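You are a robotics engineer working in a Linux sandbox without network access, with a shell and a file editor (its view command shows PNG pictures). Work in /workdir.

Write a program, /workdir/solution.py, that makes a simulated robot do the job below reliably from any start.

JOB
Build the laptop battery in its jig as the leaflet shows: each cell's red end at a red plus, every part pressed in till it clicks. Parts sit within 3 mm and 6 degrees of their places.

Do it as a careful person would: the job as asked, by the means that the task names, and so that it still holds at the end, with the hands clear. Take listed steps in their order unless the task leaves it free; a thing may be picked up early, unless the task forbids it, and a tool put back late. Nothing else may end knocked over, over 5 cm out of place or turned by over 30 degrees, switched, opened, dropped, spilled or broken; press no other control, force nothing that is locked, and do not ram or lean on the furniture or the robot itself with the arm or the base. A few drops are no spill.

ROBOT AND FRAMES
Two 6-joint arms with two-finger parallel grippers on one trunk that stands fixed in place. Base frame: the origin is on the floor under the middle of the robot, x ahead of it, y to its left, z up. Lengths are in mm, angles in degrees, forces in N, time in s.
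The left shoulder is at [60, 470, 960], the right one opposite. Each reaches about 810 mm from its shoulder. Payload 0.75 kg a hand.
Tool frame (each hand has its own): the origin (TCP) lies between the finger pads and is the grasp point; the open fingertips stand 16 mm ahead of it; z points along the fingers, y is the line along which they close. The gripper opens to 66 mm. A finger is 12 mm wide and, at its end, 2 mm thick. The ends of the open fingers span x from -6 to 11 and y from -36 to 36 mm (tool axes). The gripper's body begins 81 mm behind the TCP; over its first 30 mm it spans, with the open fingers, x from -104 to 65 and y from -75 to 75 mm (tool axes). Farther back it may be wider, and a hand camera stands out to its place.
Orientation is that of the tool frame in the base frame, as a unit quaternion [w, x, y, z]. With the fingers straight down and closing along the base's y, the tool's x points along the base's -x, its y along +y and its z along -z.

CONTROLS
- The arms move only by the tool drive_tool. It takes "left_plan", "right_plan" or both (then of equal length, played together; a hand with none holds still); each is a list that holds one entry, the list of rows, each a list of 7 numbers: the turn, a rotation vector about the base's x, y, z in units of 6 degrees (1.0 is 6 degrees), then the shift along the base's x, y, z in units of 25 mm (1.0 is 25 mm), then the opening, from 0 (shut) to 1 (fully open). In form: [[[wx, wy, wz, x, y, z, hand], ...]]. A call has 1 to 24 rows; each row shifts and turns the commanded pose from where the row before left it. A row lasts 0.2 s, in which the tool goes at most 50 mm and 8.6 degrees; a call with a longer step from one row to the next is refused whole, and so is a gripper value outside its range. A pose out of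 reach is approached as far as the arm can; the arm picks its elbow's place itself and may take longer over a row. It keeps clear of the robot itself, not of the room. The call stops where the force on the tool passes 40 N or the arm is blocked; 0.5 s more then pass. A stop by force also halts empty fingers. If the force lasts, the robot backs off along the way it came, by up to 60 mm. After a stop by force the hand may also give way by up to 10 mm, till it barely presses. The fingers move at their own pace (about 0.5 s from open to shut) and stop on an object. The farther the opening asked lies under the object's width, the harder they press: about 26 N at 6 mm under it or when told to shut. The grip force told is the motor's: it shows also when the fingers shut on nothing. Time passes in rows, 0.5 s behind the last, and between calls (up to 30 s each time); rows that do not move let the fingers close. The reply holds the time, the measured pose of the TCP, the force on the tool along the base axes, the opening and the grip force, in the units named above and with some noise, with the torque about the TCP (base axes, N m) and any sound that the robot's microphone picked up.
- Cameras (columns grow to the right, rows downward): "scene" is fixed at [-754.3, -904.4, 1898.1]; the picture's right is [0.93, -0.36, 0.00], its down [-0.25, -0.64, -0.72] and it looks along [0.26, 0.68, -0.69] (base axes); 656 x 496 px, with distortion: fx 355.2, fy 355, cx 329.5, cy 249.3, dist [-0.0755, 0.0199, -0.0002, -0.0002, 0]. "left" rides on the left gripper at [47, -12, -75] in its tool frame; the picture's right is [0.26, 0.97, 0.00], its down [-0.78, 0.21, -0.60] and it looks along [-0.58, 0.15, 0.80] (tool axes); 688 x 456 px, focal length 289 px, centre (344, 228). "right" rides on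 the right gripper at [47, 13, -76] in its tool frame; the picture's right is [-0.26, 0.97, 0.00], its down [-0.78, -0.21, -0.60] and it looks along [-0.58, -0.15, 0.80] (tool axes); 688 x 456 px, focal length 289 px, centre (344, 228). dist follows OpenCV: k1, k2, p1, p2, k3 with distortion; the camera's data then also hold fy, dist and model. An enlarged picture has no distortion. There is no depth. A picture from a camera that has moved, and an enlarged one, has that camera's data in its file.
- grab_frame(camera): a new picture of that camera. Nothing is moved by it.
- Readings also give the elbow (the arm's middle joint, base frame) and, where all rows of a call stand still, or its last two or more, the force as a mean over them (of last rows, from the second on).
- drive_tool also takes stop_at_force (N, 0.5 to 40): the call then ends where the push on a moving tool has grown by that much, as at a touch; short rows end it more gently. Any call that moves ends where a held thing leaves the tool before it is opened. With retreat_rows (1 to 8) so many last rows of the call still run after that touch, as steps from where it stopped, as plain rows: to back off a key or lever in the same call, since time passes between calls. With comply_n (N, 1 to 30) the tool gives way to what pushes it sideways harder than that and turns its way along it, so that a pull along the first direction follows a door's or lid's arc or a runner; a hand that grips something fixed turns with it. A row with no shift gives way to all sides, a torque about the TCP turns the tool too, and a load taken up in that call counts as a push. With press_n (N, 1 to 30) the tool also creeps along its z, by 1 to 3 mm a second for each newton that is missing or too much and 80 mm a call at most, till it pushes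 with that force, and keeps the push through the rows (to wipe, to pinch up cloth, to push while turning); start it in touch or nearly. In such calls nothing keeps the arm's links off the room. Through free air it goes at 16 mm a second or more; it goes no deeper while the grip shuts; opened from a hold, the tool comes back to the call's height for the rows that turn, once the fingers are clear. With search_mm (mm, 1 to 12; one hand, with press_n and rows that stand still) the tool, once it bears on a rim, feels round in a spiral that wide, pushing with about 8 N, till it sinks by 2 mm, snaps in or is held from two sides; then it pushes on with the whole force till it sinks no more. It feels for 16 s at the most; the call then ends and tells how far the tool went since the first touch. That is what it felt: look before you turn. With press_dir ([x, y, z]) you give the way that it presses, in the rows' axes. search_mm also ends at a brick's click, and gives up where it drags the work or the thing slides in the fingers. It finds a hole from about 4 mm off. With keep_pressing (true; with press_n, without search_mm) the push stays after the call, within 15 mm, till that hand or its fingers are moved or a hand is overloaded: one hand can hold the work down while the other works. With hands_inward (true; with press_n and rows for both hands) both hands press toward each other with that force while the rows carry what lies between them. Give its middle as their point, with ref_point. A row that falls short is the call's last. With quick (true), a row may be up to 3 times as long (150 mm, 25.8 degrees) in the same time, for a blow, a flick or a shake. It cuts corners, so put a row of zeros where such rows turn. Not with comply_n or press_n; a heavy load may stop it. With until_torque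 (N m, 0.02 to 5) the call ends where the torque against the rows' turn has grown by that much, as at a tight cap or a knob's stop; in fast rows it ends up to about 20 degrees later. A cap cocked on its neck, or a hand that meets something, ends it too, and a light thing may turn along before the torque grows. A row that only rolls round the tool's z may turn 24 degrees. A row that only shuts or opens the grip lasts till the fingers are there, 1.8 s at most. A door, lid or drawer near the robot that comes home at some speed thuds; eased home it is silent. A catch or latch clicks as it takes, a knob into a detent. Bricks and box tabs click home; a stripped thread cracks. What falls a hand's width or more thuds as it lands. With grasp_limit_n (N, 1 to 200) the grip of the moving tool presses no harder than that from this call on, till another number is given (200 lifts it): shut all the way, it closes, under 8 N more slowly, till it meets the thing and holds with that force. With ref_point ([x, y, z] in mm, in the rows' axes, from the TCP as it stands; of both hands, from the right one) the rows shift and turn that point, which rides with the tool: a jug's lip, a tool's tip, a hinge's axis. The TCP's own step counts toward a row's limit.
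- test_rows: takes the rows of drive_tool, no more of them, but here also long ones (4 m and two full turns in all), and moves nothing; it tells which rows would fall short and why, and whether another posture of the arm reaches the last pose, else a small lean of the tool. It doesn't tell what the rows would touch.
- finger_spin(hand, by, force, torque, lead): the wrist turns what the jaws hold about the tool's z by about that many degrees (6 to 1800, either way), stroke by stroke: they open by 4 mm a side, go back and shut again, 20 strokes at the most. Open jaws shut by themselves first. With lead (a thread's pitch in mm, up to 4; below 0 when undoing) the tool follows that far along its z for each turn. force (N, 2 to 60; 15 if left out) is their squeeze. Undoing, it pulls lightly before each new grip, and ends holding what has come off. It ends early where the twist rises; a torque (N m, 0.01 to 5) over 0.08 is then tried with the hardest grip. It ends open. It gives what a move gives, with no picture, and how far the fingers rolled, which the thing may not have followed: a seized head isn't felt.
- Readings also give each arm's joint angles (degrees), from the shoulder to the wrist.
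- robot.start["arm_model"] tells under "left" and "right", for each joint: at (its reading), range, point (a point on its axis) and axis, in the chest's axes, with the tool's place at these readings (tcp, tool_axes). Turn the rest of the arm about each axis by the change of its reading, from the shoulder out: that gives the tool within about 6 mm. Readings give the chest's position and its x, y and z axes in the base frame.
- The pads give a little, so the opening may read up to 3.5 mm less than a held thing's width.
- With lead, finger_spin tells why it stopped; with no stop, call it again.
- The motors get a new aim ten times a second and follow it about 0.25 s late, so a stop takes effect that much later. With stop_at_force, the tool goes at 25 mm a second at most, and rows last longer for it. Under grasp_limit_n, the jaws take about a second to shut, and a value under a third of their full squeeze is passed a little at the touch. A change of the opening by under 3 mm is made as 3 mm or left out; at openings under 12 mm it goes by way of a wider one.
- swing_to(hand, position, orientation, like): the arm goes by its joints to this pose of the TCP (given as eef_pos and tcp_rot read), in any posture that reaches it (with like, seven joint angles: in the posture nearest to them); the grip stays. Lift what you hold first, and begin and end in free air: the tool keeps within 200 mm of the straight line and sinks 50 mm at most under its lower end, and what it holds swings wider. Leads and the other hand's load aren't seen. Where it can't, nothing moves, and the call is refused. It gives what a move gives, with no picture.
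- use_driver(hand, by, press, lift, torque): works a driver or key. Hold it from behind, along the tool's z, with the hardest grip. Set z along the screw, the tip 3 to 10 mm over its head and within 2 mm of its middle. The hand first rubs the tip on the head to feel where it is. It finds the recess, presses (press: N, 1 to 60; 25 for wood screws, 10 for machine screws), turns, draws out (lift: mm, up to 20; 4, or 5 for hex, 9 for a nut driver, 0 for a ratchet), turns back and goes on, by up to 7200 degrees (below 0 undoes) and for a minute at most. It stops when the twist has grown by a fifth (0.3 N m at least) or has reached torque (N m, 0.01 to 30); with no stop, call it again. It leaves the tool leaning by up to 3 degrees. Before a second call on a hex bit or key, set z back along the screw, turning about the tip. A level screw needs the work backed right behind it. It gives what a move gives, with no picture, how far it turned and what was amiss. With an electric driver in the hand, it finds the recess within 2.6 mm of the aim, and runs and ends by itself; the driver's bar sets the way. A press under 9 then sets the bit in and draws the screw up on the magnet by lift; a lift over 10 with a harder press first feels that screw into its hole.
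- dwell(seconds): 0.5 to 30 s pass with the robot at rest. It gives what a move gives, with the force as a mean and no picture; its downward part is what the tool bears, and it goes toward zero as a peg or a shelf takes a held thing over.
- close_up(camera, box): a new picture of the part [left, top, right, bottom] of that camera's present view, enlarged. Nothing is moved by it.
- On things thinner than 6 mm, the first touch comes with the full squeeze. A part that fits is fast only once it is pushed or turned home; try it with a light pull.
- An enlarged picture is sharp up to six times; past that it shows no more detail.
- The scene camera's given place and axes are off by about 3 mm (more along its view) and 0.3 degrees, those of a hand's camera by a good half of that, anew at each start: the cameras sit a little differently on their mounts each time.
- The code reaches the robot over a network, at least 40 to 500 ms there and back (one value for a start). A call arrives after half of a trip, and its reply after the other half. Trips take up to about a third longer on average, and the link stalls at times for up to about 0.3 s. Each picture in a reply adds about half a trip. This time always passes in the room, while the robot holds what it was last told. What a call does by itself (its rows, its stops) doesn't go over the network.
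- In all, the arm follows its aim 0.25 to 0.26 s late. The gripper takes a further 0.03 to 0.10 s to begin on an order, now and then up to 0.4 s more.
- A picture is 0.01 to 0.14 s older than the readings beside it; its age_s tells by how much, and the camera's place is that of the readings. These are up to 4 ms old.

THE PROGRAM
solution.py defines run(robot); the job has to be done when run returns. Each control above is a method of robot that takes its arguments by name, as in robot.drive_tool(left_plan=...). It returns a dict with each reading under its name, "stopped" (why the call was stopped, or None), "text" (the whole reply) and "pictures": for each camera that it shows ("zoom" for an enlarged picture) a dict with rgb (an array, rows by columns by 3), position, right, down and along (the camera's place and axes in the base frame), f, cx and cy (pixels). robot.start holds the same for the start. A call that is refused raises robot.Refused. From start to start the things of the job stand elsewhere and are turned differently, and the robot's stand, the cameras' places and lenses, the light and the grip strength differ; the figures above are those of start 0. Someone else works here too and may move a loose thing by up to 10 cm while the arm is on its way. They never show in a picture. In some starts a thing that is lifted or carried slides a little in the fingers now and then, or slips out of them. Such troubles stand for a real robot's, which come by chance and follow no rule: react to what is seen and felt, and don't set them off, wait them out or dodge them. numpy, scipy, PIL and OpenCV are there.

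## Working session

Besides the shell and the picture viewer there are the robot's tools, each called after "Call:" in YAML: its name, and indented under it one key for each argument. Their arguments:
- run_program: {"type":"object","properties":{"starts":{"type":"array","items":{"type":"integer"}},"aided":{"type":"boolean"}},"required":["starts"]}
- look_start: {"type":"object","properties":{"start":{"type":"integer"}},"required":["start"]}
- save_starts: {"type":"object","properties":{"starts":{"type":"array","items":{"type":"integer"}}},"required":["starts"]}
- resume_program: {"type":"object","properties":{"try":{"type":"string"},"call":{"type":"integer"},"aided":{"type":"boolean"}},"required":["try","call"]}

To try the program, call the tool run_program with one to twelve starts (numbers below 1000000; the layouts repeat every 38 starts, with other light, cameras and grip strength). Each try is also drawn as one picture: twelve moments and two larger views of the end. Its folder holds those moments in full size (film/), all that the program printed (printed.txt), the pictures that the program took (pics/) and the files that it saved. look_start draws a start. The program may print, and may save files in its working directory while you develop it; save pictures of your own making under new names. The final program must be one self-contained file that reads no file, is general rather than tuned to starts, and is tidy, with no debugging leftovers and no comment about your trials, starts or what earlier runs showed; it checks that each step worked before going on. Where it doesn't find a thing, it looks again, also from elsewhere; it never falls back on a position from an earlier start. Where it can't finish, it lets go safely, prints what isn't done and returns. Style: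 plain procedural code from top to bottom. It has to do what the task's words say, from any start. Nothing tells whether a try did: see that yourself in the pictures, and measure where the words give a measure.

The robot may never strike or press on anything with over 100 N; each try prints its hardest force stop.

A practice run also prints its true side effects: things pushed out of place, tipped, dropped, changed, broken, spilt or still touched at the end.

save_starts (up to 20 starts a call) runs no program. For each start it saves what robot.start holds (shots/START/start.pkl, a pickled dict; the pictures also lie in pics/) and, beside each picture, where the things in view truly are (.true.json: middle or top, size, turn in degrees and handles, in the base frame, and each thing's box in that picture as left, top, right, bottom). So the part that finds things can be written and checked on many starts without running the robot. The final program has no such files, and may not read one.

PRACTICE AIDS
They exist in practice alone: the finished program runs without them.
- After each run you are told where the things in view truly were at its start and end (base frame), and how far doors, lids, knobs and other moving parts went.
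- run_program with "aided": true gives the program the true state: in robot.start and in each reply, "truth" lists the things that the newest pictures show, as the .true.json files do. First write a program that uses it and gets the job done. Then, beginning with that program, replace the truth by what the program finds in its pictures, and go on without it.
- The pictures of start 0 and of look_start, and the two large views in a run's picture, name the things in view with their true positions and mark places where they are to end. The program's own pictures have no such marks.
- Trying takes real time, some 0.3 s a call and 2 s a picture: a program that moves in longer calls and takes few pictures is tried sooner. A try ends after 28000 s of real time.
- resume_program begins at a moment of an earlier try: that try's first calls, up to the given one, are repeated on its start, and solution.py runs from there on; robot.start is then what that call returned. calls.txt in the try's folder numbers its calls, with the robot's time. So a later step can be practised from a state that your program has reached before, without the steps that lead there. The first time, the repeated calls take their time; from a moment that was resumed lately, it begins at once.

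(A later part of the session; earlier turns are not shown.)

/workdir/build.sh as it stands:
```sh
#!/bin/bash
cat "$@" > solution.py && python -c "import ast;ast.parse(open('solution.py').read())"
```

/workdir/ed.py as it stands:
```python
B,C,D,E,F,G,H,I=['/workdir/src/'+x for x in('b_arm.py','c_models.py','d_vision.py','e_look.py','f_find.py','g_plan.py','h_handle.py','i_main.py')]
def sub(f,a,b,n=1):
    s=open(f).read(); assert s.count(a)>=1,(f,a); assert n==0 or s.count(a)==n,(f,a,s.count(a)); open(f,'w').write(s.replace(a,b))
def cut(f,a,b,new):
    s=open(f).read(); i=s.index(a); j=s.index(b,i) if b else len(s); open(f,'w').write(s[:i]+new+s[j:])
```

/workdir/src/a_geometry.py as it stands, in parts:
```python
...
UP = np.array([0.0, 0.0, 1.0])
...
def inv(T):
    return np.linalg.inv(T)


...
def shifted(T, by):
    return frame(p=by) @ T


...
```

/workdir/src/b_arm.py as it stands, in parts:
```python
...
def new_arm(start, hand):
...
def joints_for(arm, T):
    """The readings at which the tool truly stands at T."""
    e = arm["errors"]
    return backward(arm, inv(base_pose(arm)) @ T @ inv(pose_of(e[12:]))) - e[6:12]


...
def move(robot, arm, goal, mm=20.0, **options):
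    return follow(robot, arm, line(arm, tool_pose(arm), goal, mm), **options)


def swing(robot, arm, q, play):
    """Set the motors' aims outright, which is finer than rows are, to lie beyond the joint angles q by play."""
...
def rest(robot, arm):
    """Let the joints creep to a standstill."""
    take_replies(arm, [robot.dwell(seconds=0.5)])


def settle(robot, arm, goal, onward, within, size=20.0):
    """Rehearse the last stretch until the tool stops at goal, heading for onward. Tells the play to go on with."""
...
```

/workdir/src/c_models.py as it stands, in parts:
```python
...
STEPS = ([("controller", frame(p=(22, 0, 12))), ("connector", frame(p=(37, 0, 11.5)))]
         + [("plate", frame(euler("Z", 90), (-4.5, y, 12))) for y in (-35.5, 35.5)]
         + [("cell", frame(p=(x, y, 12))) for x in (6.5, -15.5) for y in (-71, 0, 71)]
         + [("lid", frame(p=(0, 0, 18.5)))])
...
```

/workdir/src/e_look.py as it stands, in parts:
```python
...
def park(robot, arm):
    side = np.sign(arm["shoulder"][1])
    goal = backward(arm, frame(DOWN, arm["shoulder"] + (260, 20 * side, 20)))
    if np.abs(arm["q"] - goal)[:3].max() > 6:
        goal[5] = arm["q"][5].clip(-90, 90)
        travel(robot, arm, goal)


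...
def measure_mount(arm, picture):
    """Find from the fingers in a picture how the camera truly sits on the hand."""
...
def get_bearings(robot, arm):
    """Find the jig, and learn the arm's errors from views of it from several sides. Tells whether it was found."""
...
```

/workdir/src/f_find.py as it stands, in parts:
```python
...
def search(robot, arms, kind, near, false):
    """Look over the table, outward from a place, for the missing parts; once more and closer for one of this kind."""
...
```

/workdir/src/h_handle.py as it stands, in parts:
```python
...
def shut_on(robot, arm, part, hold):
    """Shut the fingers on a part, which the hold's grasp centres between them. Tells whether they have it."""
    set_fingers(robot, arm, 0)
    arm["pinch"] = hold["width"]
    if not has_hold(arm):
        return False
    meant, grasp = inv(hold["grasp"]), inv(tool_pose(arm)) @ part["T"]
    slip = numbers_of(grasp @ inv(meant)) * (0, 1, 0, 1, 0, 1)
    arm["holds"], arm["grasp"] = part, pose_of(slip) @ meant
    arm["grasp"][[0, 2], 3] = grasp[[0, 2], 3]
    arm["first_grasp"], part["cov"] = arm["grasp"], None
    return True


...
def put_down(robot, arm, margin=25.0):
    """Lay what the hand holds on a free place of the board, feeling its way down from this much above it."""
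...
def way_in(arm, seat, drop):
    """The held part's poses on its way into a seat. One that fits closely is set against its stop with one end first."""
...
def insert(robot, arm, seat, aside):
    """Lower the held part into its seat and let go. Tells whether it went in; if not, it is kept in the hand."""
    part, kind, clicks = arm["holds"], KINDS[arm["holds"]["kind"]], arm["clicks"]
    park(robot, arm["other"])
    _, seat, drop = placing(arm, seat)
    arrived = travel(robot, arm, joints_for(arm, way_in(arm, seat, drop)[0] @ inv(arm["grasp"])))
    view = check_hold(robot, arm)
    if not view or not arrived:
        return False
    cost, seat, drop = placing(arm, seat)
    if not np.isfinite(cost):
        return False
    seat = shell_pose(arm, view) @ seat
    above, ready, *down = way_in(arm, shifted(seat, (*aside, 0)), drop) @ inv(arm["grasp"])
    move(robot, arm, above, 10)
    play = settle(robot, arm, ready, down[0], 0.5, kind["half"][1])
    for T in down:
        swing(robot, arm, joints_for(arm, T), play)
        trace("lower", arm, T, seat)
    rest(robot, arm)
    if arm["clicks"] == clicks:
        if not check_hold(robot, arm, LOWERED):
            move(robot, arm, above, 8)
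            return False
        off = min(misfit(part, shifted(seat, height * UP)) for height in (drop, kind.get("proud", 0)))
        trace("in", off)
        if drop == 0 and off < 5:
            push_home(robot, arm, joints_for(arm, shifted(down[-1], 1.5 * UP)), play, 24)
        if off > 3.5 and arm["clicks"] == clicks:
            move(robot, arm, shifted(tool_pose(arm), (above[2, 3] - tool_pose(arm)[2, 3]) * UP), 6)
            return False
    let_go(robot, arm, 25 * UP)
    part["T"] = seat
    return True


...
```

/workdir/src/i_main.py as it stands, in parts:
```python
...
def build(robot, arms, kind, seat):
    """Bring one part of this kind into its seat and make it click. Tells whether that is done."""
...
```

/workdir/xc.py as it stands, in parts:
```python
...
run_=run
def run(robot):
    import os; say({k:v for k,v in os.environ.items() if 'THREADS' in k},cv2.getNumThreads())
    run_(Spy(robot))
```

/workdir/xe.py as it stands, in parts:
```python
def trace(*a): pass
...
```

```bash
cd /workdir && cat > /tmp/st.py <<'EOF'
import re,glob,sys,numpy as np
rows=[]
for f in sorted(glob.glob('runs/%s*/trace.txt'%sys.argv[1])):
    L=open(f).read().split('\n'); kind=None; low=[]; sett=[]
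    for i,l in enumerate(L):
        if ' PLAN ' in l: kind=l.split()[2]; low=[]; sett=[]
        if ' settle ' in l: sett.append([float(x) for x in re.findall(r'-?\d+\.?\d*',l.split('settle')[1])])
        if ' lower want' in l:
            n=[float(x) for x in re.findall(r'-?\d+\.?\d*',l.split('want')[1])]; low.append(n)
            if len(low)==2:
                nxt=' '.join(L[i+1:i+12]); m=re.search(r'\d+ in ([\d.]+)',nxt); off=float(m.group(1)) if m else -1
                a,b=low
                print(f.split('/')[1][4:],'%-10s'%kind,'n',len(sett),'set',np.round(sett[-1][3:5],1),'mid dx %.1f dy %.1f dz %.1f'%(a[6],a[7]-a[1],a[8]-a[2]),'end dx %.1f dy %.1f dz %.1f'%(b[6],b[7]-b[1],b[8]-b[2]),'off %.1f'%off,'FAIL' if off>3.5 else '')
EOF
python /tmp/st.py 030 | sort -k2,2 -s | awk '{print}' | cut -c1-130
```

```text
start1 cell       n 2 set [-0.  -0.5] mid dx -0.5 dy -0.6 dz 0.2 end dx -0.5 dy -0.5 dz 0.3 off 0.9 
start1 cell       n 2 set [-0.3 -0.3] mid dx 0.2 dy 1.1 dz 0.6 end dx -0.2 dy -0.2 dz 0.1 off 1.3 
start1 cell       n 2 set [ 0.2 -0. ] mid dx 0.8 dy 1.3 dz -0.0 end dx -0.2 dy -0.0 dz -0.7 off 1.2 
start1 cell       n 1 set [-0.1 -0. ] mid dx -0.9 dy -0.2 dz 0.2 end dx -0.4 dy 0.1 dz 0.4 off 0.6 
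start1 cell       n 1 set [-0.  -0.1] mid dx 0.5 dy 1.1 dz 0.7 end dx 0.5 dy 0.0 dz 1.0 off 1.1 
start1 cell       n 4 set [-0.3  0.3] mid dx 0.7 dy 1.3 dz 0.4 end dx 0.1 dy 0.7 dz -1.0 off 1.1 
start10 cell       n 2 set [-0.3  0.1] mid dx 0.6 dy -0.6 dz 0.3 end dx 0.5 dy -0.3 dz 0.3 off 0.7 
start10 cell       n 2 set [-0.2  0.2] mid dx -1.0 dy 0.7 dz 0.5 end dx -0.6 dy -0.8 dz -0.2 off 1.1 
start10 cell       n 2 set [-0.  -0.5] mid dx -0.2 dy 1.0 dz 0.5 end dx 0.0 dy -0.5 dz 0.1 off 1.1 
start10 cell       n 1 set [-0. -0.] mid dx -0.6 dy -0.5 dz 0.3 end dx 0.1 dy -0.4 dz 0.5 off 0.4 
start10 cell       n 4 set [-0.7  0.4] mid dx -0.2 dy 1.2 dz 0.1 end dx -0.2 dy 0.1 dz 0.1 off 0.6 
start10 cell       n 2 set [0.2 0. ] mid dx 1.0 dy 1.4 dz -0.3 end dx 0.1 dy 0.5 dz -0.5 off 0.8 
start11 cell       n 1 set [-0.4  0.1] mid dx -0.1 dy -0.1 dz 1.3 end dx -0.8 dy -0.1 dz 1.3 off 1.0 
start11 cell       n 3 set [-0.2  0.1] mid dx -0.0 dy -0.2 dz 1.1 end dx 0.0 dy -0.1 dz -0.1 off 0.7 
start11 cell       n 1 set [-0.4  0. ] mid dx 0.7 dy 1.0 dz 0.2 end dx 0.4 dy -0.1 dz 0.3 off 0.7 
start11 cell       n 3 set [0.2 0.4] mid dx -0.3 dy -0.5 dz 0.6 end dx -0.8 dy 0.2 dz -0.2 off 0.3 
start11 cell       n 3 set [-0.2  0. ] mid dx -0.1 dy -0.8 dz 0.8 end dx -0.1 dy 0.6 dz 0.2 off 1.1 
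start11 cell       n 1 set [-0.  -0.3] mid dx 0.6 dy 1.1 dz 0.2 end dx 0.7 dy 0.2 dz 0.6 off 1.0 
start12 cell       n 4 set [-0.1  0. ] mid dx 0.5 dy -0.3 dz -0.0 end dx -0.0 dy -0.3 dz 0.3 off 0.5 
start12 cell       n 2 set [0.4 0.1] mid dx 0.3 dy -0.6 dz 1.7 end dx 0.5 dy -0.2 dz 0.2 off 0.6 
start12 cell       n 2 set [-0.3  0.3] mid dx 0.9 dy 1.2 dz -0.3 end dx -0.1 dy 0.7 dz -0.0 off 0.2 
start12 cell       n 1 set [ 0.1 -0.7] mid dx -0.1 dy -0.8 dz 2.5 end dx -0.7 dy -0.8 dz 1.6 off 2.0 
start12 cell       n 2 set [-0.1  0.3] mid dx -0.2 dy -0.1 dz 0.9 end dx -0.0 dy 1.0 dz 0.4 off 1.3 
start12 cell       n 4 set [-0.5  0.4] mid dx 0.8 dy 1.7 dz 0.3 end dx 0.4 dy 0.3 dz 0.4 off 0.6 
start14 cell       n 2 set [-0.1 -0.2] mid dx 0.5 dy -0.2 dz 0.7 end dx -0.2 dy 0.4 dz 0.1 off 1.0 
start14 cell       n 2 set [ 0.2 -0.2] mid dx 0.8 dy 0.9 dz -0.1 end dx 0.3 dy -0.2 dz -0.3 off 0.7 
start14 cell       n 4 set [0.4 0.5] mid dx 1.1 dy 1.4 dz 0.2 end dx 0.1 dy -0.2 dz 0.3 off 0.9 
start14 cell       n 3 set [-0.3  0.1] mid dx 0.2 dy -0.3 dz 1.1 end dx -0.7 dy -0.2 dz 0.7 off 0.5 
start14 cell       n 2 set [-0.   0.4] mid dx 0.2 dy 0.5 dz 0.1 end dx -0.8 dy -0.5 dz 0.2 off 1.0 
start14 cell       n 1 set [-0.1  0.5] mid dx 0.1 dy 1.0 dz 0.5 end dx 0.4 dy -0.1 dz 0.2 off 0.8 
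start15 cell       n 1 set [-0.2  0.1] mid dx -0.5 dy -0.6 dz 1.3 end dx -0.3 dy -0.6 dz 0.6 off 0.7 
start15 cell       n 4 set [-0.2  0.1] mid dx 0.2 dy -0.5 dz -0.1 end dx 0.5 dy 0.9 dz 0.3 off 1.3 
start15 cell       n 1 set [-0.2  0.2] mid dx 1.3 dy 1.2 dz -0.4 end dx 0.1 dy 0.3 dz 0.4 off 1.0 
start15 cell       n 4 set [0.2 0.6] mid dx -0.1 dy -0.5 dz 0.3 end dx 0.6 dy 0.3 dz 0.1 off 1.0 
start15 cell       n 1 set [-0.3  0.4] mid dx -1.1 dy -0.6 dz 0.4 end dx -0.2 dy 0.2 dz 0.5 off 1.2 
start15 cell       n 1 set [-0.2  0.2] mid dx 0.0 dy 1.0 dz -0.2 end dx 1.0 dy 0.7 dz 0.1 off 1.1 
start16 cell       n 1 set [0.3 0. ] mid dx 0.8 dy -0.4 dz 1.2 end dx 0.2 dy -0.6 dz 1.3 off 1.0 
start16 cell       n 4 set [-0.2 -0.1] mid dx 0.6 dy 1.2 dz 0.3 end dx -0.2 dy 0.2 dz 0.4 off 0.7 
start16 cell       n 1 set [-0.3 -0.3] mid dx 0.2 dy 1.7 dz -0.8 end dx -0.6 dy 1.3 dz -2.3 off 2.1 
start16 cell       n 2 set [ 0.3 -0. ] mid dx -0.3 dy -0.9 dz 0.9 end dx -1.1 dy -1.0 dz 0.8 off 1.1 
start16 cell       n 1 set [-0.2  0. ] mid dx 0.4 dy 1.5 dz -0.2 end dx 0.0 dy 0.3 dz -0.3 off 1.0 
start16 cell       n 3 set [-0.3 -0.1] mid dx -0.3 dy 1.4 dz -1.1 end dx -0.2 dy 1.2 dz -2.6 off 1.7 
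start2 cell       n 1 set [ 0.1 -0.1] mid dx -0.1 dy -1.0 dz -1.1 end dx -0.3 dy -0.4 dz -1.1 off 1.3 
start2 cell       n 2 set [ 0.1 -0.2] mid dx 1.9 dy 1.3 dz -0.4 end dx 1.2 dy 0.2 dz -0.2 off 1.2 
start2 cell       n 1 set [-0.1  0.2] mid dx 1.1 dy 1.0 dz -0.9 end dx 0.3 dy 0.3 dz -0.8 off 0.8 
start2 cell       n 2 set [-0.3 -0.2] mid dx 0.3 dy -0.9 dz 1.2 end dx 0.0 dy -0.3 dz -0.1 off 0.7 
start2 cell       n 2 set [0.2 0. ] mid dx 0.5 dy -0.4 dz 1.4 end dx -0.4 dy -0.6 dz 0.8 off 0.8 
start2 cell       n 4 set [0.2 0.4] mid dx 1.2 dy 1.5 dz 0.1 end dx 0.9 dy 0.2 dz 1.0 off 1.4 
start4 cell       n 4 set [-0.   0.3] mid dx 0.4 dy -0.7 dz 0.2 end dx 0.6 dy 0.4 dz 0.6 off 0.6 
start4 cell       n 1 set [-0.4 -0.2] mid dx -0.3 dy -0.4 dz -0.2 end dx -0.1 dy -0.5 dz 0.0 off 2.3 
start4 cell       n 4 set [-0.1 -0.1] mid dx 2.0 dy 1.3 dz 0.1 end dx 2.1 dy -0.1 dz 4.7 off 5.5 FAIL
start4 cell       n 2 set [-0.2 -0. ] mid dx 1.0 dy 1.0 dz 0.9 end dx 1.8 dy -0.2 dz 5.0 off 5.3 FAIL
start4 cell       n 3 set [-0.1  0.2] mid dx 1.8 dy 0.7 dz 0.6 end dx 2.4 dy -0.6 dz 4.6 off 5.2 FAIL
start4 cell       n 4 set [-0.4 -0.2] mid dx 0.9 dy 1.8 dz 0.5 end dx 2.0 dy 0.7 dz 4.4 off 4.8 FAIL
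start4 cell       n 1 set [0.4 0.1] mid dx -0.6 dy 1.7 dz 1.2 end dx 0.4 dy 0.3 dz 0.9 off 1.5 
start4 cell       n 2 set [-0.1  0. ] mid dx 0.4 dy -0.8 dz 1.2 end dx -0.1 dy -0.1 dz 1.0 off 1.0 
start4 cell       n 3 set [ 0.1 -0.2] mid dx 0.4 dy -0.7 dz 1.0 end dx 0.5 dy 0.4 dz 0.4 off 1.4 
start4 cell       n 2 set [ 0.2 -0.4] mid dx 1.9 dy 1.6 dz -0.2 end dx 0.8 dy 0.4 dz -0.0 off 1.2 
start5 cell       n 4 set [ 0.3 -0. ] mid dx 0.4 dy -0.3 dz 0.3 end dx 0.2 dy 0.2 dz 0.8 off 1.1 
start5 cell       n 2 set [ 0.3 -0. ] mid dx -0.6 dy 1.3 dz 0.2 end dx 0.7 dy 0.2 dz -0.4 off 1.3 
start5 cell       n 3 set [ 0.1 -0.1] mid dx -0.8 dy 0.9 dz 1.2 end dx -0.2 dy -0.1 dz 0.1 off 0.7 
start5 cell       n 3 set [ 0.2 -0.4] mid dx 0.1 dy -0.7 dz 0.1 end dx 0.1 dy -0.3 dz 0.2 off 0.5 
start5 cell       n 2 set [-0.1  0.1] mid dx -1.2 dy 1.1 dz 0.7 end dx -0.9 dy 0.1 dz 0.5 off 0.9 
start5 cell       n 3 set [0.1 0.2] mid dx 1.0 dy 1.1 dz 0.1 end dx 0.0 dy 0.4 dz 0.1 off 1.0 
start6 cell       n 2 set [-0.4 -0.1] mid dx 0.1 dy -0.6 dz -0.1 end dx -0.2 dy 0.4 dz -0.3 off 1.6 
start6 cell       n 1 set [-0.  0.] mid dx 0.3 dy -0.6 dz 1.3 end dx -1.2 dy -1.2 dz 2.0 off 2.0 
start6 cell       n 2 set [-0.4  0.1] mid dx -0.6 dy 0.9 dz 0.5 end dx -0.5 dy -0.7 dz -0.1 off 1.0 
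start6 cell       n 2 set [ 0.4 -0.1] mid dx 0.4 dy -0.6 dz 0.3 end dx 0.5 dy -0.1 dz 0.3 off 0.8 
start6 cell       n 3 set [-0.2 -0.1] mid dx -0.3 dy 1.1 dz 1.2 end dx -0.4 dy 0.1 dz 0.5 off 0.9 
start6 cell       n 4 set [ 0.8 -0.4] mid dx 1.4 dy 1.0 dz 1.1 end dx 0.4 dy 0.1 dz 0.4 off 0.6 
start8 cell       n 2 set [-0.3 -0.2] mid dx 0.4 dy -0.2 dz 0.7 end dx -0.3 dy 0.1 dz -0.1 off 0.9 
start8 cell       n 2 set [ 0.1 -0.1] mid dx -0.7 dy -0.7 dz 0.4 end dx -0.0 dy 0.1 dz -0.1 off 0.8 
start8 cell       n 4 set [0.1 0.3] mid dx 0.9 dy 1.0 dz 0.9 end dx 0.3 dy -0.1 dz 0.2 off 0.9 
start8 cell       n 2 set [-0.2 -0.1] mid dx -0.2 dy -0.3 dz 0.7 end dx -0.8 dy -0.6 dz 0.1 off 0.7 
start8 cell       n 2 set [-0.3 -0.3] mid dx 0.1 dy -0.6 dz 0.1 end dx -0.0 dy 0.2 dz -0.3 off 0.8 
start8 cell       n 3 set [-0.   0.2] mid dx 0.8 dy 1.3 dz 0.2 end dx 0.7 dy 0.2 dz 0.0 off 1.0 
start1 connector  n 3 set [-0.2  0. ] mid dx -0.3 dy -0.5 dz 0.5 end dx 0.5 dy -0.3 dz 2.2 off 1.0 
start10 connector  n 1 set [0.1 0. ] mid dx 0.1 dy 0.2 dz 0.4 end dx 0.3 dy 0.2 dz 5.7 off 3.9 FAIL
start10 connector  n 4 set [ 1.  -0.8] mid dx 0.8 dy -0.2 dz 0.9 end dx 0.4 dy 0.0 dz 4.4 off 3.0 
start11 connector  n 4 set [-0.4 -1.1] mid dx -0.8 dy -0.5 dz 0.7 end dx 0.4 dy -0.4 dz 3.1 off 1.7 
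start12 connector  n 2 set [0.2 0.2] mid dx 0.3 dy 0.5 dz 0.3 end dx 0.3 dy -0.2 dz 2.5 off 1.0 
start14 connector  n 3 set [-0.  -0.4] mid dx -0.0 dy -0.3 dz 0.4 end dx 0.9 dy -0.7 dz 4.1 off 2.9 
start15 connector  n 3 set [-0.1  0.3] mid dx -0.4 dy 0.5 dz 0.2 end dx 0.1 dy 0.0 dz 2.6 off 1.3 
start16 connector  n 4 set [ 0.2 -0.2] mid dx 0.1 dy 0.2 dz 1.2 end dx 0.2 dy -0.4 dz 2.4 off 1.1 
start2 connector  n 4 set [0.7 0.3] mid dx 0.6 dy 0.3 dz 0.6 end dx 0.6 dy -0.0 dz 2.5 off 1.0 
start4 connector  n 3 set [ 0.4 -0.1] mid dx 0.5 dy 0.1 dz 1.2 end dx 0.3 dy -0.0 dz 2.8 off 1.5 
start5 connector  n 4 set [ 0.2 -0.3] mid dx -0.1 dy -0.3 dz 0.7 end dx 0.2 dy 0.1 dz 2.6 off 1.0 
start6 connector  n 3 set [ 0.1 -0.1] mid dx -0.1 dy -0.1 dz 1.2 end dx 0.4 dy -0.6 dz 4.4 off 2.0 
start8 connector  n 4 set [0.8 0.4] mid dx 0.7 dy 0.7 dz 1.0 end dx 0.9 dy 0.6 dz 6.1 off 4.8 FAIL
start1 controller n 4 set [0.  0.1] mid dx 1.5 dy 0.8 dz 3.8 end dx 1.6 dy -1.3 dz 6.6 off 5.8 FAIL
start1 controller n 3 set [ 0.1 -0.2] mid dx 0.3 dy 1.9 dz -0.2 end dx 0.3 dy 0.1 dz 0.7 off -1.0 
start10 controller n 3 set [ 0.3 -0.2] mid dx 0.1 dy -2.1 dz 4.1 end dx 0.7 dy -1.1 dz 3.2 off 1.9 
start11 controller n 3 set [-0. -0.] mid dx -0.6 dy -1.4 dz 0.5 end dx 0.6 dy -0.7 dz 3.3 off 2.0 
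start12 controller n 4 set [-0.8  0.2] mid dx -0.8 dy -1.2 dz 1.1 end dx 0.2 dy -0.4 dz 2.4 off 1.4 
start14 controller n 4 set [-0.4 -0.2] mid dx -0.3 dy -1.1 dz 0.8 end dx 0.5 dy -0.6 dz 2.8 off 1.3 
start15 controller n 3 set [0.  0.4] mid dx -0.5 dy -0.8 dz 1.0 end dx 0.3 dy -0.0 dz 2.5 off 1.1 
start16 controller n 2 set [ 0.2 -0.2] mid dx -0.3 dy 0.9 dz 2.4 end dx 0.6 dy 0.6 dz 2.6 off 2.0 
start2 controller n 2 set [0.1 0.2] mid dx -0.2 dy -0.7 dz 1.1 end dx 0.5 dy -0.3 dz 2.7 off 1.4 
start4 controller n 3 set [ 0.1 -0.4] mid dx -0.4 dy -1.1 dz 1.7 end dx 1.2 dy -1.1 dz 3.4 off 2.0 
start5 controller n 2 set [0.2 0.4] mid dx -0.5 dy -1.5 dz 2.0 end dx 0.1 dy -0.2 dz 0.9 off 1.1 
start6 controller n 2 set [ 0.1 -0.2] mid dx -0.2 dy 0.6 dz 0.5 end dx 0.5 dy 0.1 dz -1.1 off 1.7 
start8 controller n 2 set [0.1 0. ] mid dx 0.2 dy -1.9 dz 4.9 end dx 0.5 dy -0.6 dz 5.0 off 5.4 FAIL
start8 controller n 2 set [ 0.  -0.4] mid dx -0.3 dy -1.1 dz 1.3 end dx -0.2 dy -0.2 dz -0.2 off 0.9 
start1 lid        n 4 set [ 0.  -0.4] mid dx -0.1 dy -0.1 dz 0.5 end dx -0.1 dy 0.6 dz 2.9 off 1.6 
start10 lid        n 4 set [0.  0.8] mid dx -0.1 dy 0.7 dz 1.4 end dx 0.1 dy 0.7 dz 3.8 off 1.1 
start11 lid        n 4 set [ 0.  -0.7] mid dx 0.3 dy -0.7 dz 2.1 end dx 0.6 dy -0.3 dz 3.8 off 0.9 
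start12 lid        n 2 set [ 0.  -0.4] mid dx 0.0 dy -0.6 dz 0.4 end dx 0.6 dy 0.1 dz 3.1 off 1.1 
start14 lid        n 3 set [-0.3  0. ] mid dx 0.5 dy 0.1 dz 0.8 end dx 0.6 dy 0.3 dz 3.6 off 0.9 
start15 lid        n 4 set [0.4 0.4] mid dx 1.1 dy 1.2 dz 5.2 end dx 2.2 dy 2.2 dz 11.2 off 9.1 FAIL
start15 lid        n 3 set [0.1 0.2] mid dx -0.3 dy 0.2 dz -0.0 end dx 0.3 dy 0.6 dz 3.3 off 1.0 
start16 lid        n 4 set [-0.3  1.6] mid dx -1.0 dy 0.7 dz 2.0 end dx -0.7 dy 0.4 dz 8.1 off 5.7 FAIL
start16 lid        n 3 set [ 0.  -0.4] mid dx -0.4 dy 0.1 dz 0.7 end dx 0.1 dy -0.3 dz 3.1 off 1.1 
start2 lid        n 3 set [-0.4 -0.2] mid dx -0.2 dy 0.0 dz 0.5 end dx 0.4 dy 0.1 dz 2.9 off 1.2 
start4 lid        n 4 set [-0.   0.3] mid dx -0.3 dy 0.2 dz 0.8 end dx -0.2 dy -0.3 dz 3.5 off 1.2 
start5 lid        n 4 set [0.2 0. ] mid dx 0.0 dy -0.1 dz 0.9 end dx 0.4 dy 0.1 dz 3.3 off 0.9 
start6 lid        n 2 set [-0.3  0. ] mid dx -0.1 dy 0.1 dz 0.3 end dx 0.5 dy 0.2 dz 3.1 off 1.6 
start8 lid        n 4 set [ 0.4 -0.4] mid dx 0.4 dy -0.3 dz 1.1 end dx 0.3 dy -0.4 dz 3.1 off 0.8 
start1 plate      n 1 set [-0.2 -0.2] mid dx -0.2 dy -0.4 dz 0.8 end dx 0.8 dy -1.1 dz 2.8 off 2.0 
start1 plate      n 3 set [0.1 0.4] mid dx 0.1 dy 0.1 dz 0.1 end dx 1.2 dy -0.1 dz 4.3 off -1.0 
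start10 plate      n 3 set [-0.3  0. ] mid dx -0.2 dy 0.5 dz 0.1 end dx -0.3 dy -0.0 dz 0.4 off 0.5 
start10 plate      n 4 set [-0.2 -0.3] mid dx -0.4 dy -0.7 dz -0.1 end dx 0.2 dy 0.1 dz 2.7 off 1.3 
start11 plate      n 2 set [-0.2  0.3] mid dx -0.9 dy -0.2 dz -0.2 end dx -0.1 dy 0.6 dz 2.5 off 1.3 
start11 plate      n 4 set [0.4 0.4] mid dx 0.3 dy 0.6 dz 1.7 end dx 0.6 dy 0.3 dz 2.5 off 1.3 
start12 plate      n 4 set [0.3 0.7] mid dx 0.2 dy 0.2 dz 1.0 end dx 0.3 dy 0.1 dz 2.8 off 1.4 
start12 plate      n 4 set [-0.2  1.2] mid dx -1.0 dy -0.6 dz -0.2 end dx -0.8 dy -0.3 dz 5.0 off 3.5 FAIL
start14 plate      n 4 set [ 0.2 -0.2] mid dx 0.2 dy -0.3 dz 1.0 end dx 0.3 dy 0.0 dz 3.3 off 1.9 
start14 plate      n 4 set [-0.9  0.3] mid dx -0.4 dy 1.0 dz 1.2 end dx -0.3 dy 1.6 dz 10.9 off 9.6 FAIL
start14 plate      n 3 set [ 0.4 -0.1] mid dx 0.1 dy -0.1 dz 1.0 end dx 1.3 dy -0.6 dz 3.8 off 2.9 
start15 plate      n 1 set [0.  0.2] mid dx -0.0 dy 0.4 dz 1.3 end dx 0.2 dy -0.3 dz 1.0 off 0.5 
start15 plate      n 4 set [ 0.3 -0.7] mid dx 0.2 dy -0.1 dz 0.5 end dx 1.2 dy 0.5 dz 3.8 off 2.9 
start16 plate      n 4 set [0.4 0.5] mid dx 0.4 dy -0.4 dz 0.5 end dx 0.7 dy -0.0 dz 4.0 off 2.3 
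start16 plate      n 4 set [-0.1  0.1] mid dx -0.1 dy 0.0 dz 0.5 end dx 0.1 dy -0.5 dz 3.0 off 1.6 
start2 plate      n 1 set [-0.2 -0.1] mid dx -0.1 dy -0.4 dz 0.2 end dx 0.2 dy -0.1 dz 2.6 off 1.3 
start2 plate      n 2 set [ 0.3 -0.1] mid dx 0.1 dy 0.1 dz -0.4 end dx 0.1 dy -0.3 dz 3.0 off 1.7 
start4 plate      n 1 set [ 0.1 -0.1] mid dx -0.2 dy -0.6 dz 0.1 end dx 0.1 dy 0.1 dz 2.9 off 1.5 
start4 plate      n 3 set [ 0.3 -0.3] mid dx 0.2 dy 0.2 dz 0.9 end dx 0.3 dy 0.2 dz -0.0 off 0.3 
start5 plate      n 2 set [ 0.1 -0.2] mid dx -0.6 dy -0.5 dz 0.3 end dx 0.3 dy -0.1 dz 2.8 off -1.0 
start5 plate      n 2 set [0.2 0.4] mid dx -0.4 dy 0.0 dz 0.0 end dx -0.6 dy -0.7 dz 0.0 off 0.6 
start6 plate      n 4 set [-0.2 -0.6] mid dx 0.1 dy -0.2 dz 1.2 end dx 0.6 dy -0.1 dz 3.1 off 1.9 
start6 plate      n 2 set [-0.1 -0. ] mid dx -0.3 dy -0.5 dz 0.5 end dx 0.1 dy 0.1 dz 3.3 off 1.9 
start8 plate      n 3 set [ 0. -0.] mid dx 0.4 dy 0.2 dz 1.4 end dx 0.6 dy -0.3 dz 2.8 off 1.7 
start8 plate      n 2 set [-0.3 -0.4] mid dx -0.1 dy -0.6 dz 0.7 end dx 0.4 dy -0.5 dz 3.2 off 1.7 
```

```bash
cd /workdir && cat > /tmp/p2.py <<'EOF'
from ed import *
sub(H,'''    arm["first_grasp"], part["cov"] = arm["grasp"], None
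''','''    arm["first_grasp"], arm["drifts"], part["cov"] = arm["grasp"], [], None
''')
sub(H,'''    """Lower the held part into its seat and let go. Tells whether it went in; if not, it is kept in the hand."""
''','''    """Lower the held part into its seat and let go. Tells whether it went in; if not, it is kept in the hand.

    The aim makes up for what the hand drifted sideways when it lowered this part before."""
''')
sub(H,'''    above, ready, *down = way_in(arm, shifted(seat, (*aside, 0)), drop) @ inv(arm["grasp"])
    move(robot, arm, above, 10)
    play = settle(robot, arm, ready, down[0], 0.5, kind["half"][1])
    for T in down:
        swing(robot, arm, joints_for(arm, T), play)
        trace("lower", arm, T, seat)
    rest(robot, arm)
''','''    aim = shifted(seat, np.r_[aside, 0] - np.sum(arm["drifts"], 0) / (len(arm["drifts"]) + 1))
    above, ready, midway, bottom = way_in(arm, aim, drop) @ inv(arm["grasp"])
    move(robot, arm, above, 10)
    play = settle(robot, arm, ready, midway, 0.5, kind["half"][1])
    swing(robot, arm, joints_for(arm, midway), play)
    trace("lower", arm, midway, seat)
    arm["drifts"].append((part["T"] - midway @ arm["grasp"])[:3, 3] * (1, "tuck" not in kind, 0))
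    swing(robot, arm, joints_for(arm, bottom), play)
    trace("lower", arm, bottom, seat)
    rest(robot, arm)
''')
sub(H,'shifted(down[-1], 1.5 * UP)','shifted(bottom, 1.5 * UP)')
cut(I,'def run(robot):',None,'''def work(robot, arms, steps):
    """Carry out the steps in their order, striking each off the list once it is done."""
    for arm in arms:
        measure_mount(arm, robot.start["pictures"][arm["hand"]])
    if not all(get_bearings(robot, arm) for arm in arms):
        print("The jig was not found.")
        return
    search(robot, arms, steps[0][0], np.zeros(3), ())
    while steps and build(robot, arms, *steps[0]):
        trace("=========", steps[0][0], steps[0][1][:3, 3])
        steps.pop(0)


def run(robot):
    arms, parts, steps = [new_arm(robot.start, hand) for hand in ("right", "left")], [], list(STEPS)
    for arm, other in zip(arms, arms[::-1]):
        arm["other"], arm["parts"] = other, parts
    try:
        work(robot, arms, steps)
    except robot.Refused as refusal:
        print("The robot refused a call:", refusal)
    for arm in arms:
        if arm["holds"]:
            put_down(robot, arm)
    for arm in arms:
        park(robot, arm)
    print("Not done: " + ", ".join(kind for kind, _ in steps) if steps else "The battery is built.")
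''')
EOF
PYTHONPATH=/workdir python /tmp/p2.py && ./build.sh src/*.py xc.py && export OMP_NUM_THREADS=1 OPENBLAS_NUM_THREADS=1 && timeout 550 python t24.py 0 8 13 19 2>&1 | cut -c1-200
```

```text
0 0 [ 128.  -185.     6.5] plan 0.9 1 0.6s
0 180 [ 128.  -185.     6.5] plan 9.7 3 3.3s
8 0 [ 163.  -107.     6.5] plan 9.5 3 3.3s
8 180 [ 163.  -107.     6.5] plan 0.9 1 0.7s
13 0 [173.  172.    6.5] plan 8.8 3 3.7s
13 180 [173.  172.    6.5] plan 0.2 1 0.8s
19 0 [172.  133.    6.5] plan 4.7 1 0.7s
19 180 [172.  133.    6.5] plan 13.3 3 1.3s
```

Call:
run_program:
  starts: [8,13,17,18,19,38,41,45,46,47,51,57]
  aided: true

```text
start 8: the program ran to its end; ended at 2447 s after 1247 calls; force stops 0; side effects: none; picture: runs/031_start8/film.png
truly, at the start (base frame, mm): controller board middle [310.0, -113.0, 749.0], turned -84.0 degrees; battery connector middle [348.0, 61.0, 753.0], turned 117.0 degrees; contact plate middle [378.0, -153.0, 757.0], turned -90.0 degrees; contact plate middle [378.0, -203.0, 757.0], turned -90.0 degrees; battery cell middle [366.0, 385.0, 749.0], turned -124.0 degrees; battery cell middle [424.0, 336.0, 758.0], turned 71.0 degrees; battery cell middle [541.0, 299.0, 757.0], turned -100.0 degrees; battery cell middle [321.0, 196.0, 757.0], turned 56.0 degrees; battery cell middle [418.0, 202.0, 757.0], turned -90.0 degrees; battery cell middle [496.0, 190.0, 757.0], turned 147.0 degrees; battery lid middle [581.0, -85.0, 755.0], turned 89.0 degrees; battery shell middle [427.0, 22.0, 758.0], turned -90.0 degrees; battery parts board middle [463.0, 22.0, 748.0], turned -90.0 degrees
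truly, at the end (base frame, mm): controller board middle [441.0, 21.0, 760.0], turned -90.0 degrees; battery connector middle [456.0, 21.0, 760.0], turned 91.0 degrees; contact plate middle [415.0, -15.0, 760.0], turned 90.0 degrees; contact plate middle [415.0, 56.0, 760.0], turned 90.0 degrees; battery cell middle [366.0, 385.0, 749.0], turned -124.0 degrees; battery cell middle [425.0, 336.0, 757.0], turned 72.0 degrees; battery cell middle [348.0, 99.0, 757.0], turned -90.0 degrees; battery cell middle [426.0, 92.0, 760.0], turned -90.0 degrees; battery cell middle [426.0, 21.0, 760.0], turned -90.0 degrees; battery cell middle [426.0, -50.0, 760.0], turned -90.0 degrees; battery lid middle [582.0, -86.0, 755.0], turned 89.0 degrees
truly, parts that move: door lever turns from 0 (shut) to 40 (open) degrees: -0 at the start, -0 to -0 on the way, -0 at the end
Not done: cell, cell, cell, cell, lid

start 13: the program ran to its end; ended at 1592 s after 795 calls; force stops 0; side effects: none; picture: runs/031_start13/film.png
truly, at the start (base frame, mm): controller board middle [336.0, -171.0, 750.0], turned 89.0 degrees; battery connector middle [553.0, -225.0, 753.0], turned 120.0 degrees; contact plate middle [378.0, -203.0, 757.0], turned -90.0 degrees; contact plate middle [378.0, -253.0, 757.0], turned -90.0 degrees; battery cell middle [374.0, 300.0, 756.0], turned 76.0 degrees; battery cell middle [418.0, 242.0, 757.0], turned 90.0 degrees; battery cell middle [452.0, 330.0, 749.0], turned -35.0 degrees; battery cell middle [345.0, 148.0, 757.0], turned 165.0 degrees; battery cell middle [418.0, 152.0, 757.0], turned -90.0 degrees; battery cell middle [468.0, 152.0, 757.0], turned -90.0 degrees; battery lid middle [591.0, 144.0, 755.0],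 turned 133.0 degrees; battery shell middle [427.0, -28.0, 758.0], turned -90.0 degrees; battery parts board middle [463.0, -28.0, 748.0], turned -90.0 degrees
truly, at the end (base frame, mm): battery connector middle [456.0, -28.0, 760.0], turned -90.0 degrees; battery lid middle [419.0, -28.0, 767.0], turned -90.0 degrees; yellow plug middle [613.0, -727.0, 745.0], turned -90.0 degrees
The battery is built.

start 17: the program ran to its end; ended at 1418 s after 778 calls; force stops 0; side effects: none; picture: runs/031_start17/film.png
truly, at the start (base frame, mm): controller board middle [557.0, -202.0, 750.0], turned -81.0 degrees; battery connector middle [332.0, -75.0, 753.0], turned 170.0 degrees; contact plate middle [378.0, -153.0, 757.0], turned -90.0 degrees; contact plate middle [378.0, -203.0, 757.0], turned -90.0 degrees; battery cell middle [318.0, 284.0, 757.0], turned 10.0 degrees; battery cell middle [418.0, 292.0, 757.0], turned 90.0 degrees; battery cell middle [477.0, 344.0, 757.0], turned 110.0 degrees; battery cell middle [328.0, 166.0, 757.0], turned -122.0 degrees; battery cell middle [418.0, 202.0, 757.0], turned -90.0 degrees; battery cell middle [468.0, 202.0, 757.0], turned -90.0 degrees; battery lid middle [576.0, 147.0, 755.0], turned 96.0 degrees; battery shell middle [427.0, 22.0, 758.0], turned -90.0 degrees; battery parts board middle [463.0, 22.0, 748.0], turned -90.0 degrees
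truly, at the end (base frame, mm): battery connector middle [456.0, 22.0, 760.0], turned -89.0 degrees; battery lid middle [419.0, 22.0, 767.0], turned -90.0 degrees; yellow plug middle [612.0, -677.0, 745.0], turned -90.0 degrees
The battery is built.

start 18: the program ran to its end; ended at 1802 s after 822 calls; force stops 0; side effects: none; picture: runs/031_start18/film.png
truly, at the start (base frame, mm): controller board middle [589.0, -260.0, 750.0], turned -31.0 degrees; battery connector middle [380.0, -267.0, 753.0], turned -98.0 degrees; contact plate middle [428.0, -153.0, 757.0], turned -90.0 degrees; contact plate middle [428.0, -203.0, 757.0], turned -90.0 degrees; battery cell middle [396.0, 283.0, 757.0], turned -145.0 degrees; battery cell middle [468.0, 292.0, 757.0], turned 90.0 degrees; battery cell middle [522.0, 387.0, 749.0], turned 106.0 degrees; battery cell middle [371.0, 188.0, 757.0], turned 50.0 degrees; battery cell middle [468.0, 202.0, 757.0], turned -90.0 degrees; battery cell middle [518.0, 202.0, 757.0], turned -90.0 degrees; battery lid middle [640.0, 183.0, 755.0], turned 66.0 degrees; battery shell middle [477.0, 22.0, 758.0], turned -90.0 degrees; battery parts board middle [513.0, 22.0, 748.0], turned -90.0 degrees
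truly, at the end (base frame, mm): battery connector middle [505.0, 22.0, 760.0], turned -89.0 degrees; battery lid middle [468.0, 22.0, 767.0], turned -90.0 degrees
The battery is built.

start 19: the program ran to its end; ended at 1434 s after 761 calls; force stops 0; side effects: none; picture: runs/031_start19/film.png
truly, at the start (base frame, mm): controller board middle [533.0, -224.0, 750.0], turned -100.0 degrees; battery connector middle [295.0, -162.0, 745.0], turned -116.0 degrees; contact plate middle [378.0, -203.0, 757.0], turned -90.0 degrees; contact plate middle [378.0, -253.0, 757.0], turned -90.0 degrees; battery cell middle [340.0, 321.0, 753.0], turned 110.0 degrees; battery cell middle [418.0, 242.0, 757.0], turned 90.0 degrees; battery cell middle [450.0, 335.0, 749.0], turned 100.0 degrees; battery cell middle [321.0, 193.0, 757.0], turned -91.0 degrees; battery cell middle [418.0, 152.0, 757.0], turned -90.0 degrees; battery cell middle [468.0, 152.0, 757.0], turned -90.0 degrees; battery lid middle [590.0, 105.0, 755.0], turned -122.0 degrees; battery shell middle [427.0, -28.0, 758.0], turned -90.0 degrees; battery parts board middle [463.0, -28.0, 748.0], turned -90.0 degrees
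truly, at the end (base frame, mm): controller board middle [441.0, -27.0, 760.0], turned -90.0 degrees; battery connector middle [456.0, -27.0, 760.0], turned -90.0 degrees; battery lid middle [419.0, -27.0, 767.0], turned -90.0 degrees
The battery is built.

start 38: the program ran to its end; ended at 1942 s after 852 calls; force stops 0; side effects: none; picture: runs/031_start38/film.png
truly, at the start (base frame, mm): controller board middle [382.0, -237.0, 750.0], turned -52.0 degrees; battery connector middle [366.0, -97.0, 753.0], turned 149.0 degrees; contact plate middle [428.0, -103.0, 757.0], turned -90.0 degrees; contact plate middle [428.0, -153.0, 757.0], turned -90.0 degrees; battery cell middle [470.0, 493.0, 749.0], turned 149.0 degrees; battery cell middle [468.0, 342.0, 757.0], turned 90.0 degrees; battery cell middle [521.0, 438.0, 749.0], turned 3.0 degrees; battery cell middle [366.0, 264.0, 757.0], turned 84.0 degrees; battery cell middle [468.0, 252.0, 757.0], turned -90.0 degrees; battery cell middle [573.0, 235.0, 757.0], turned 22.0 degrees; battery lid middle [596.0, -113.0, 755.0], turned -95.0 degrees; battery shell middle [477.0, 72.0, 758.0], turned -90.0 degrees; battery parts board middle [513.0, 72.0, 748.0], turned -90.0 degrees
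truly, at the end (base frame, mm): battery connector middle [505.0, 72.0, 760.0], turned -90.0 degrees; battery lid middle [468.0, 72.0, 767.0], turned -90.0 degrees; yellow plug middle [662.0, -627.0, 745.0], turned -90.0 degrees
The battery is built.

start 41: the program ran to its end; ended at 1465 s after 722 calls; force stops 0; side effects: none; picture: runs/031_start41/film.png
truly, at the start (base frame, mm): controller board middle [520.0, -414.0, 750.0], turned -161.0 degrees; battery connector middle [507.0, -341.0, 753.0], turned 42.0 degrees; contact plate middle [378.0, -303.0, 757.0], turned -90.0 degrees; contact plate middle [378.0, -353.0, 757.0], turned -90.0 degrees; battery cell middle [319.0, 207.0, 754.0], turned 113.0 degrees; battery cell middle [418.0, 142.0, 757.0], turned 90.0 degrees; battery cell middle [434.0, 240.0, 749.0], turned -113.0 degrees; battery cell middle [368.0, 52.0, 757.0], turned 90.0 degrees; battery cell middle [418.0, 52.0, 757.0], turned -90.0 degrees; battery cell middle [508.0, 39.0, 757.0], turned -27.0 degrees; battery lid middle [584.0, -177.0, 755.0], turned -65.0 degrees; battery shell middle [427.0, -128.0, 758.0], turned -90.0 degrees; battery parts board middle [463.0, -128.0, 748.0], turned -90.0 degrees
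truly, at the end (base frame, mm): controller board middle [441.0, -128.0, 760.0], turned 90.0 degrees; contact plate middle [414.0, -93.0, 760.0], turned -90.0 degrees; battery cell middle [403.0, -128.0, 760.0], turned -90.0 degrees; battery cell middle [403.0, -57.0, 760.0], turned -90.0 degrees; battery cell middle [425.0, -57.0, 760.0], turned -90.0 degrees; battery lid middle [419.0, -128.0, 767.0], turned -90.0 degrees; battery shell middle [427.0, -128.0, 758.0], turned -90.0 degrees
The battery is built.

start 45: the program ran to its end; ended at 1471 s after 801 calls; force stops 0; side effects: none; picture: runs/031_start45/film.png
truly, at the start (base frame, mm): controller board middle [300.0, -71.0, 750.0], turned 83.0 degrees; battery connector middle [289.0, -345.0, 745.0], turned -67.0 degrees; contact plate middle [328.0, -153.0, 757.0], turned -90.0 degrees; contact plate middle [328.0, -203.0, 757.0], turned -90.0 degrees; battery cell middle [285.0, 327.0, 757.0], turned -90.0 degrees; battery cell middle [368.0, 292.0, 757.0], turned 90.0 degrees; battery cell middle [418.0, 292.0, 757.0], turned -90.0 degrees; battery cell middle [270.0, 166.0, 757.0], turned -58.0 degrees; battery cell middle [368.0, 202.0, 757.0], turned -90.0 degrees; battery cell middle [418.0, 202.0, 757.0], turned -90.0 degrees; battery lid middle [492.0, 36.0, 755.0], turned -100.0 degrees; battery shell middle [377.0, 22.0, 758.0], turned -90.0 degrees; battery parts board middle [413.0, 22.0, 748.0], turned -90.0 degrees
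truly, at the end (base frame, mm): battery connector middle [405.0, 21.0, 760.0], turned -91.0 degrees; battery lid middle [368.0, 21.0, 768.0], turned -90.0 degrees
The battery is built.

start 46: the program ran to its end; ended at 1483 s after 764 calls; force stops 0; side effects: none; picture: runs/031_start46/film.png
truly, at the start (base frame, mm): controller board middle [310.0, -113.0, 749.0], turned -84.0 degrees; battery connector middle [348.0, 61.0, 753.0], turned 117.0 degrees; contact plate middle [378.0, -153.0, 757.0], turned -90.0 degrees; contact plate middle [378.0, -203.0, 757.0], turned -90.0 degrees; battery cell middle [366.0, 385.0, 749.0], turned -124.0 degrees; battery cell middle [424.0, 336.0, 758.0], turned 71.0 degrees; battery cell middle [541.0, 299.0, 757.0], turned -100.0 degrees; battery cell middle [321.0, 196.0, 757.0], turned 56.0 degrees; battery cell middle [418.0, 202.0, 757.0], turned -90.0 degrees; battery cell middle [496.0, 190.0, 757.0], turned 147.0 degrees; battery lid middle [581.0, -85.0, 755.0], turned 89.0 degrees; battery shell middle [427.0, 22.0, 758.0], turned -90.0 degrees; battery parts board middle [463.0, 22.0, 748.0], turned -90.0 degrees
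truly, at the end (base frame, mm): battery connector middle [455.0, 21.0, 760.0], turned 91.0 degrees; battery lid middle [418.0, 21.0, 767.0], turned -90.0 degrees; yellow plug middle [612.0, -677.0, 745.0], turned -90.0 degrees
The battery is built.

start 47: the program ran to its end; ended at 1633 s after 774 calls; force stops 0; side effects: none; picture: runs/031_start47/film.png
truly, at the start (base frame, mm): controller board middle [311.0, -164.0, 750.0], turned -65.0 degrees; battery connector middle [303.0, -317.0, 750.0], turned 137.0 degrees; contact plate middle [378.0, -203.0, 757.0], turned -90.0 degrees; contact plate middle [378.0, -253.0, 757.0], turned -90.0 degrees; battery cell middle [320.0, 237.0, 757.0], turned -80.0 degrees; battery cell middle [418.0, 242.0, 757.0], turned 90.0 degrees; battery cell middle [492.0, 310.0, 754.0], turned 61.0 degrees; battery cell middle [339.0, 156.0, 757.0], turned 78.0 degrees; battery cell middle [418.0, 152.0, 757.0], turned -90.0 degrees; battery cell middle [496.0, 136.0, 757.0], turned -73.0 degrees; battery lid middle [601.0, -172.0, 755.0], turned 56.0 degrees; battery shell middle [427.0, -28.0, 758.0], turned -90.0 degrees; battery parts board middle [463.0, -28.0, 748.0], turned -90.0 degrees
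truly, at the end (base frame, mm): controller board middle [441.0, -28.0, 760.0], turned 90.0 degrees; battery connector middle [456.0, -28.0, 760.0], turned 90.0 degrees; contact plate middle [414.0, -64.0, 760.0], turned 90.0 degrees; contact plate middle [414.0, 7.0, 760.0], turned 90.0 degrees; battery cell middle [403.0, -28.0, 760.0], turned -90.0 degrees; battery cell middle [403.0, -99.0, 760.0], turned -90.0 degrees; battery cell middle [403.0, 43.0, 760.0], turned -90.0 degrees; battery cell middle [425.0, 43.0, 760.0], turned -90.0 degrees; battery cell middle [425.0, -28.0, 760.0], turned -90.0 degrees; battery cell middle [425.0, -99.0, 760.0], turned -90.0 degrees; battery lid middle [419.0, -28.0, 767.0], turned -90.0 degrees; yellow plug middle [613.0, -727.0, 745.0], turned -90.0 degrees
The battery is built.

start 51: the program ran to its end; ended at 1704 s after 814 calls; force stops 0; side effects: none; picture: runs/031_start51/film.png
truly, at the start (base frame, mm): controller board middle [336.0, -171.0, 750.0], turned 89.0 degrees; battery connector middle [553.0, -225.0, 753.0], turned 120.0 degrees; contact plate middle [378.0, -203.0, 757.0], turned -90.0 degrees; contact plate middle [378.0, -253.0, 757.0], turned -90.0 degrees; battery cell middle [374.0, 300.0, 756.0], turned 76.0 degrees; battery cell middle [418.0, 242.0, 757.0], turned 90.0 degrees; battery cell middle [452.0, 330.0, 749.0], turned -35.0 degrees; battery cell middle [345.0, 148.0, 757.0], turned 165.0 degrees; battery cell middle [418.0, 152.0, 757.0], turned -90.0 degrees; battery cell middle [468.0, 152.0, 757.0], turned -90.0 degrees; battery lid middle [591.0, 144.0, 755.0], turned 133.0 degrees; battery shell middle [427.0, -28.0, 758.0], turned -90.0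 degrees; battery parts board middle [463.0, -28.0, 748.0], turned -90.0 degrees
truly, at the end (base frame, mm): battery connector middle [456.0, -28.0, 760.0], turned 90.0 degrees; battery lid middle [419.0, -28.0, 767.0], turned -90.0 degrees
The battery is built.

start 57: the program ran to its end; ended at 1734 s after 738 calls; force stops 0; side effects: none; picture: runs/031_start57/film.png
truly, at the start (base frame, mm): controller board middle [533.0, -224.0, 750.0], turned -100.0 degrees; battery connector middle [295.0, -162.0, 745.0], turned -116.0 degrees; contact plate middle [378.0, -203.0, 757.0], turned -90.0 degrees; contact plate middle [378.0, -253.0, 757.0], turned -90.0 degrees; battery cell middle [340.0, 321.0, 753.0], turned 110.0 degrees; battery cell middle [418.0, 242.0, 757.0], turned 90.0 degrees; battery cell middle [450.0, 335.0, 749.0], turned 100.0 degrees; battery cell middle [321.0, 193.0, 757.0], turned -91.0 degrees; battery cell middle [418.0, 152.0, 757.0], turned -90.0 degrees; battery cell middle [468.0, 152.0, 757.0], turned -90.0 degrees; battery lid middle [590.0, 105.0, 755.0], turned -122.0 degrees; battery shell middle [427.0, -28.0, 758.0], turned -90.0 degrees; battery parts board middle [463.0, -28.0, 748.0], turned -90.0 degrees
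truly, at the end (base frame, mm): battery connector middle [455.0, -27.0, 760.0], turned -90.0 degrees; battery lid middle [418.0, -27.0, 767.0], turned -90.0 degrees; yellow plug middle [613.0, -727.0, 745.0], turned -90.0 degrees
The battery is built.
```

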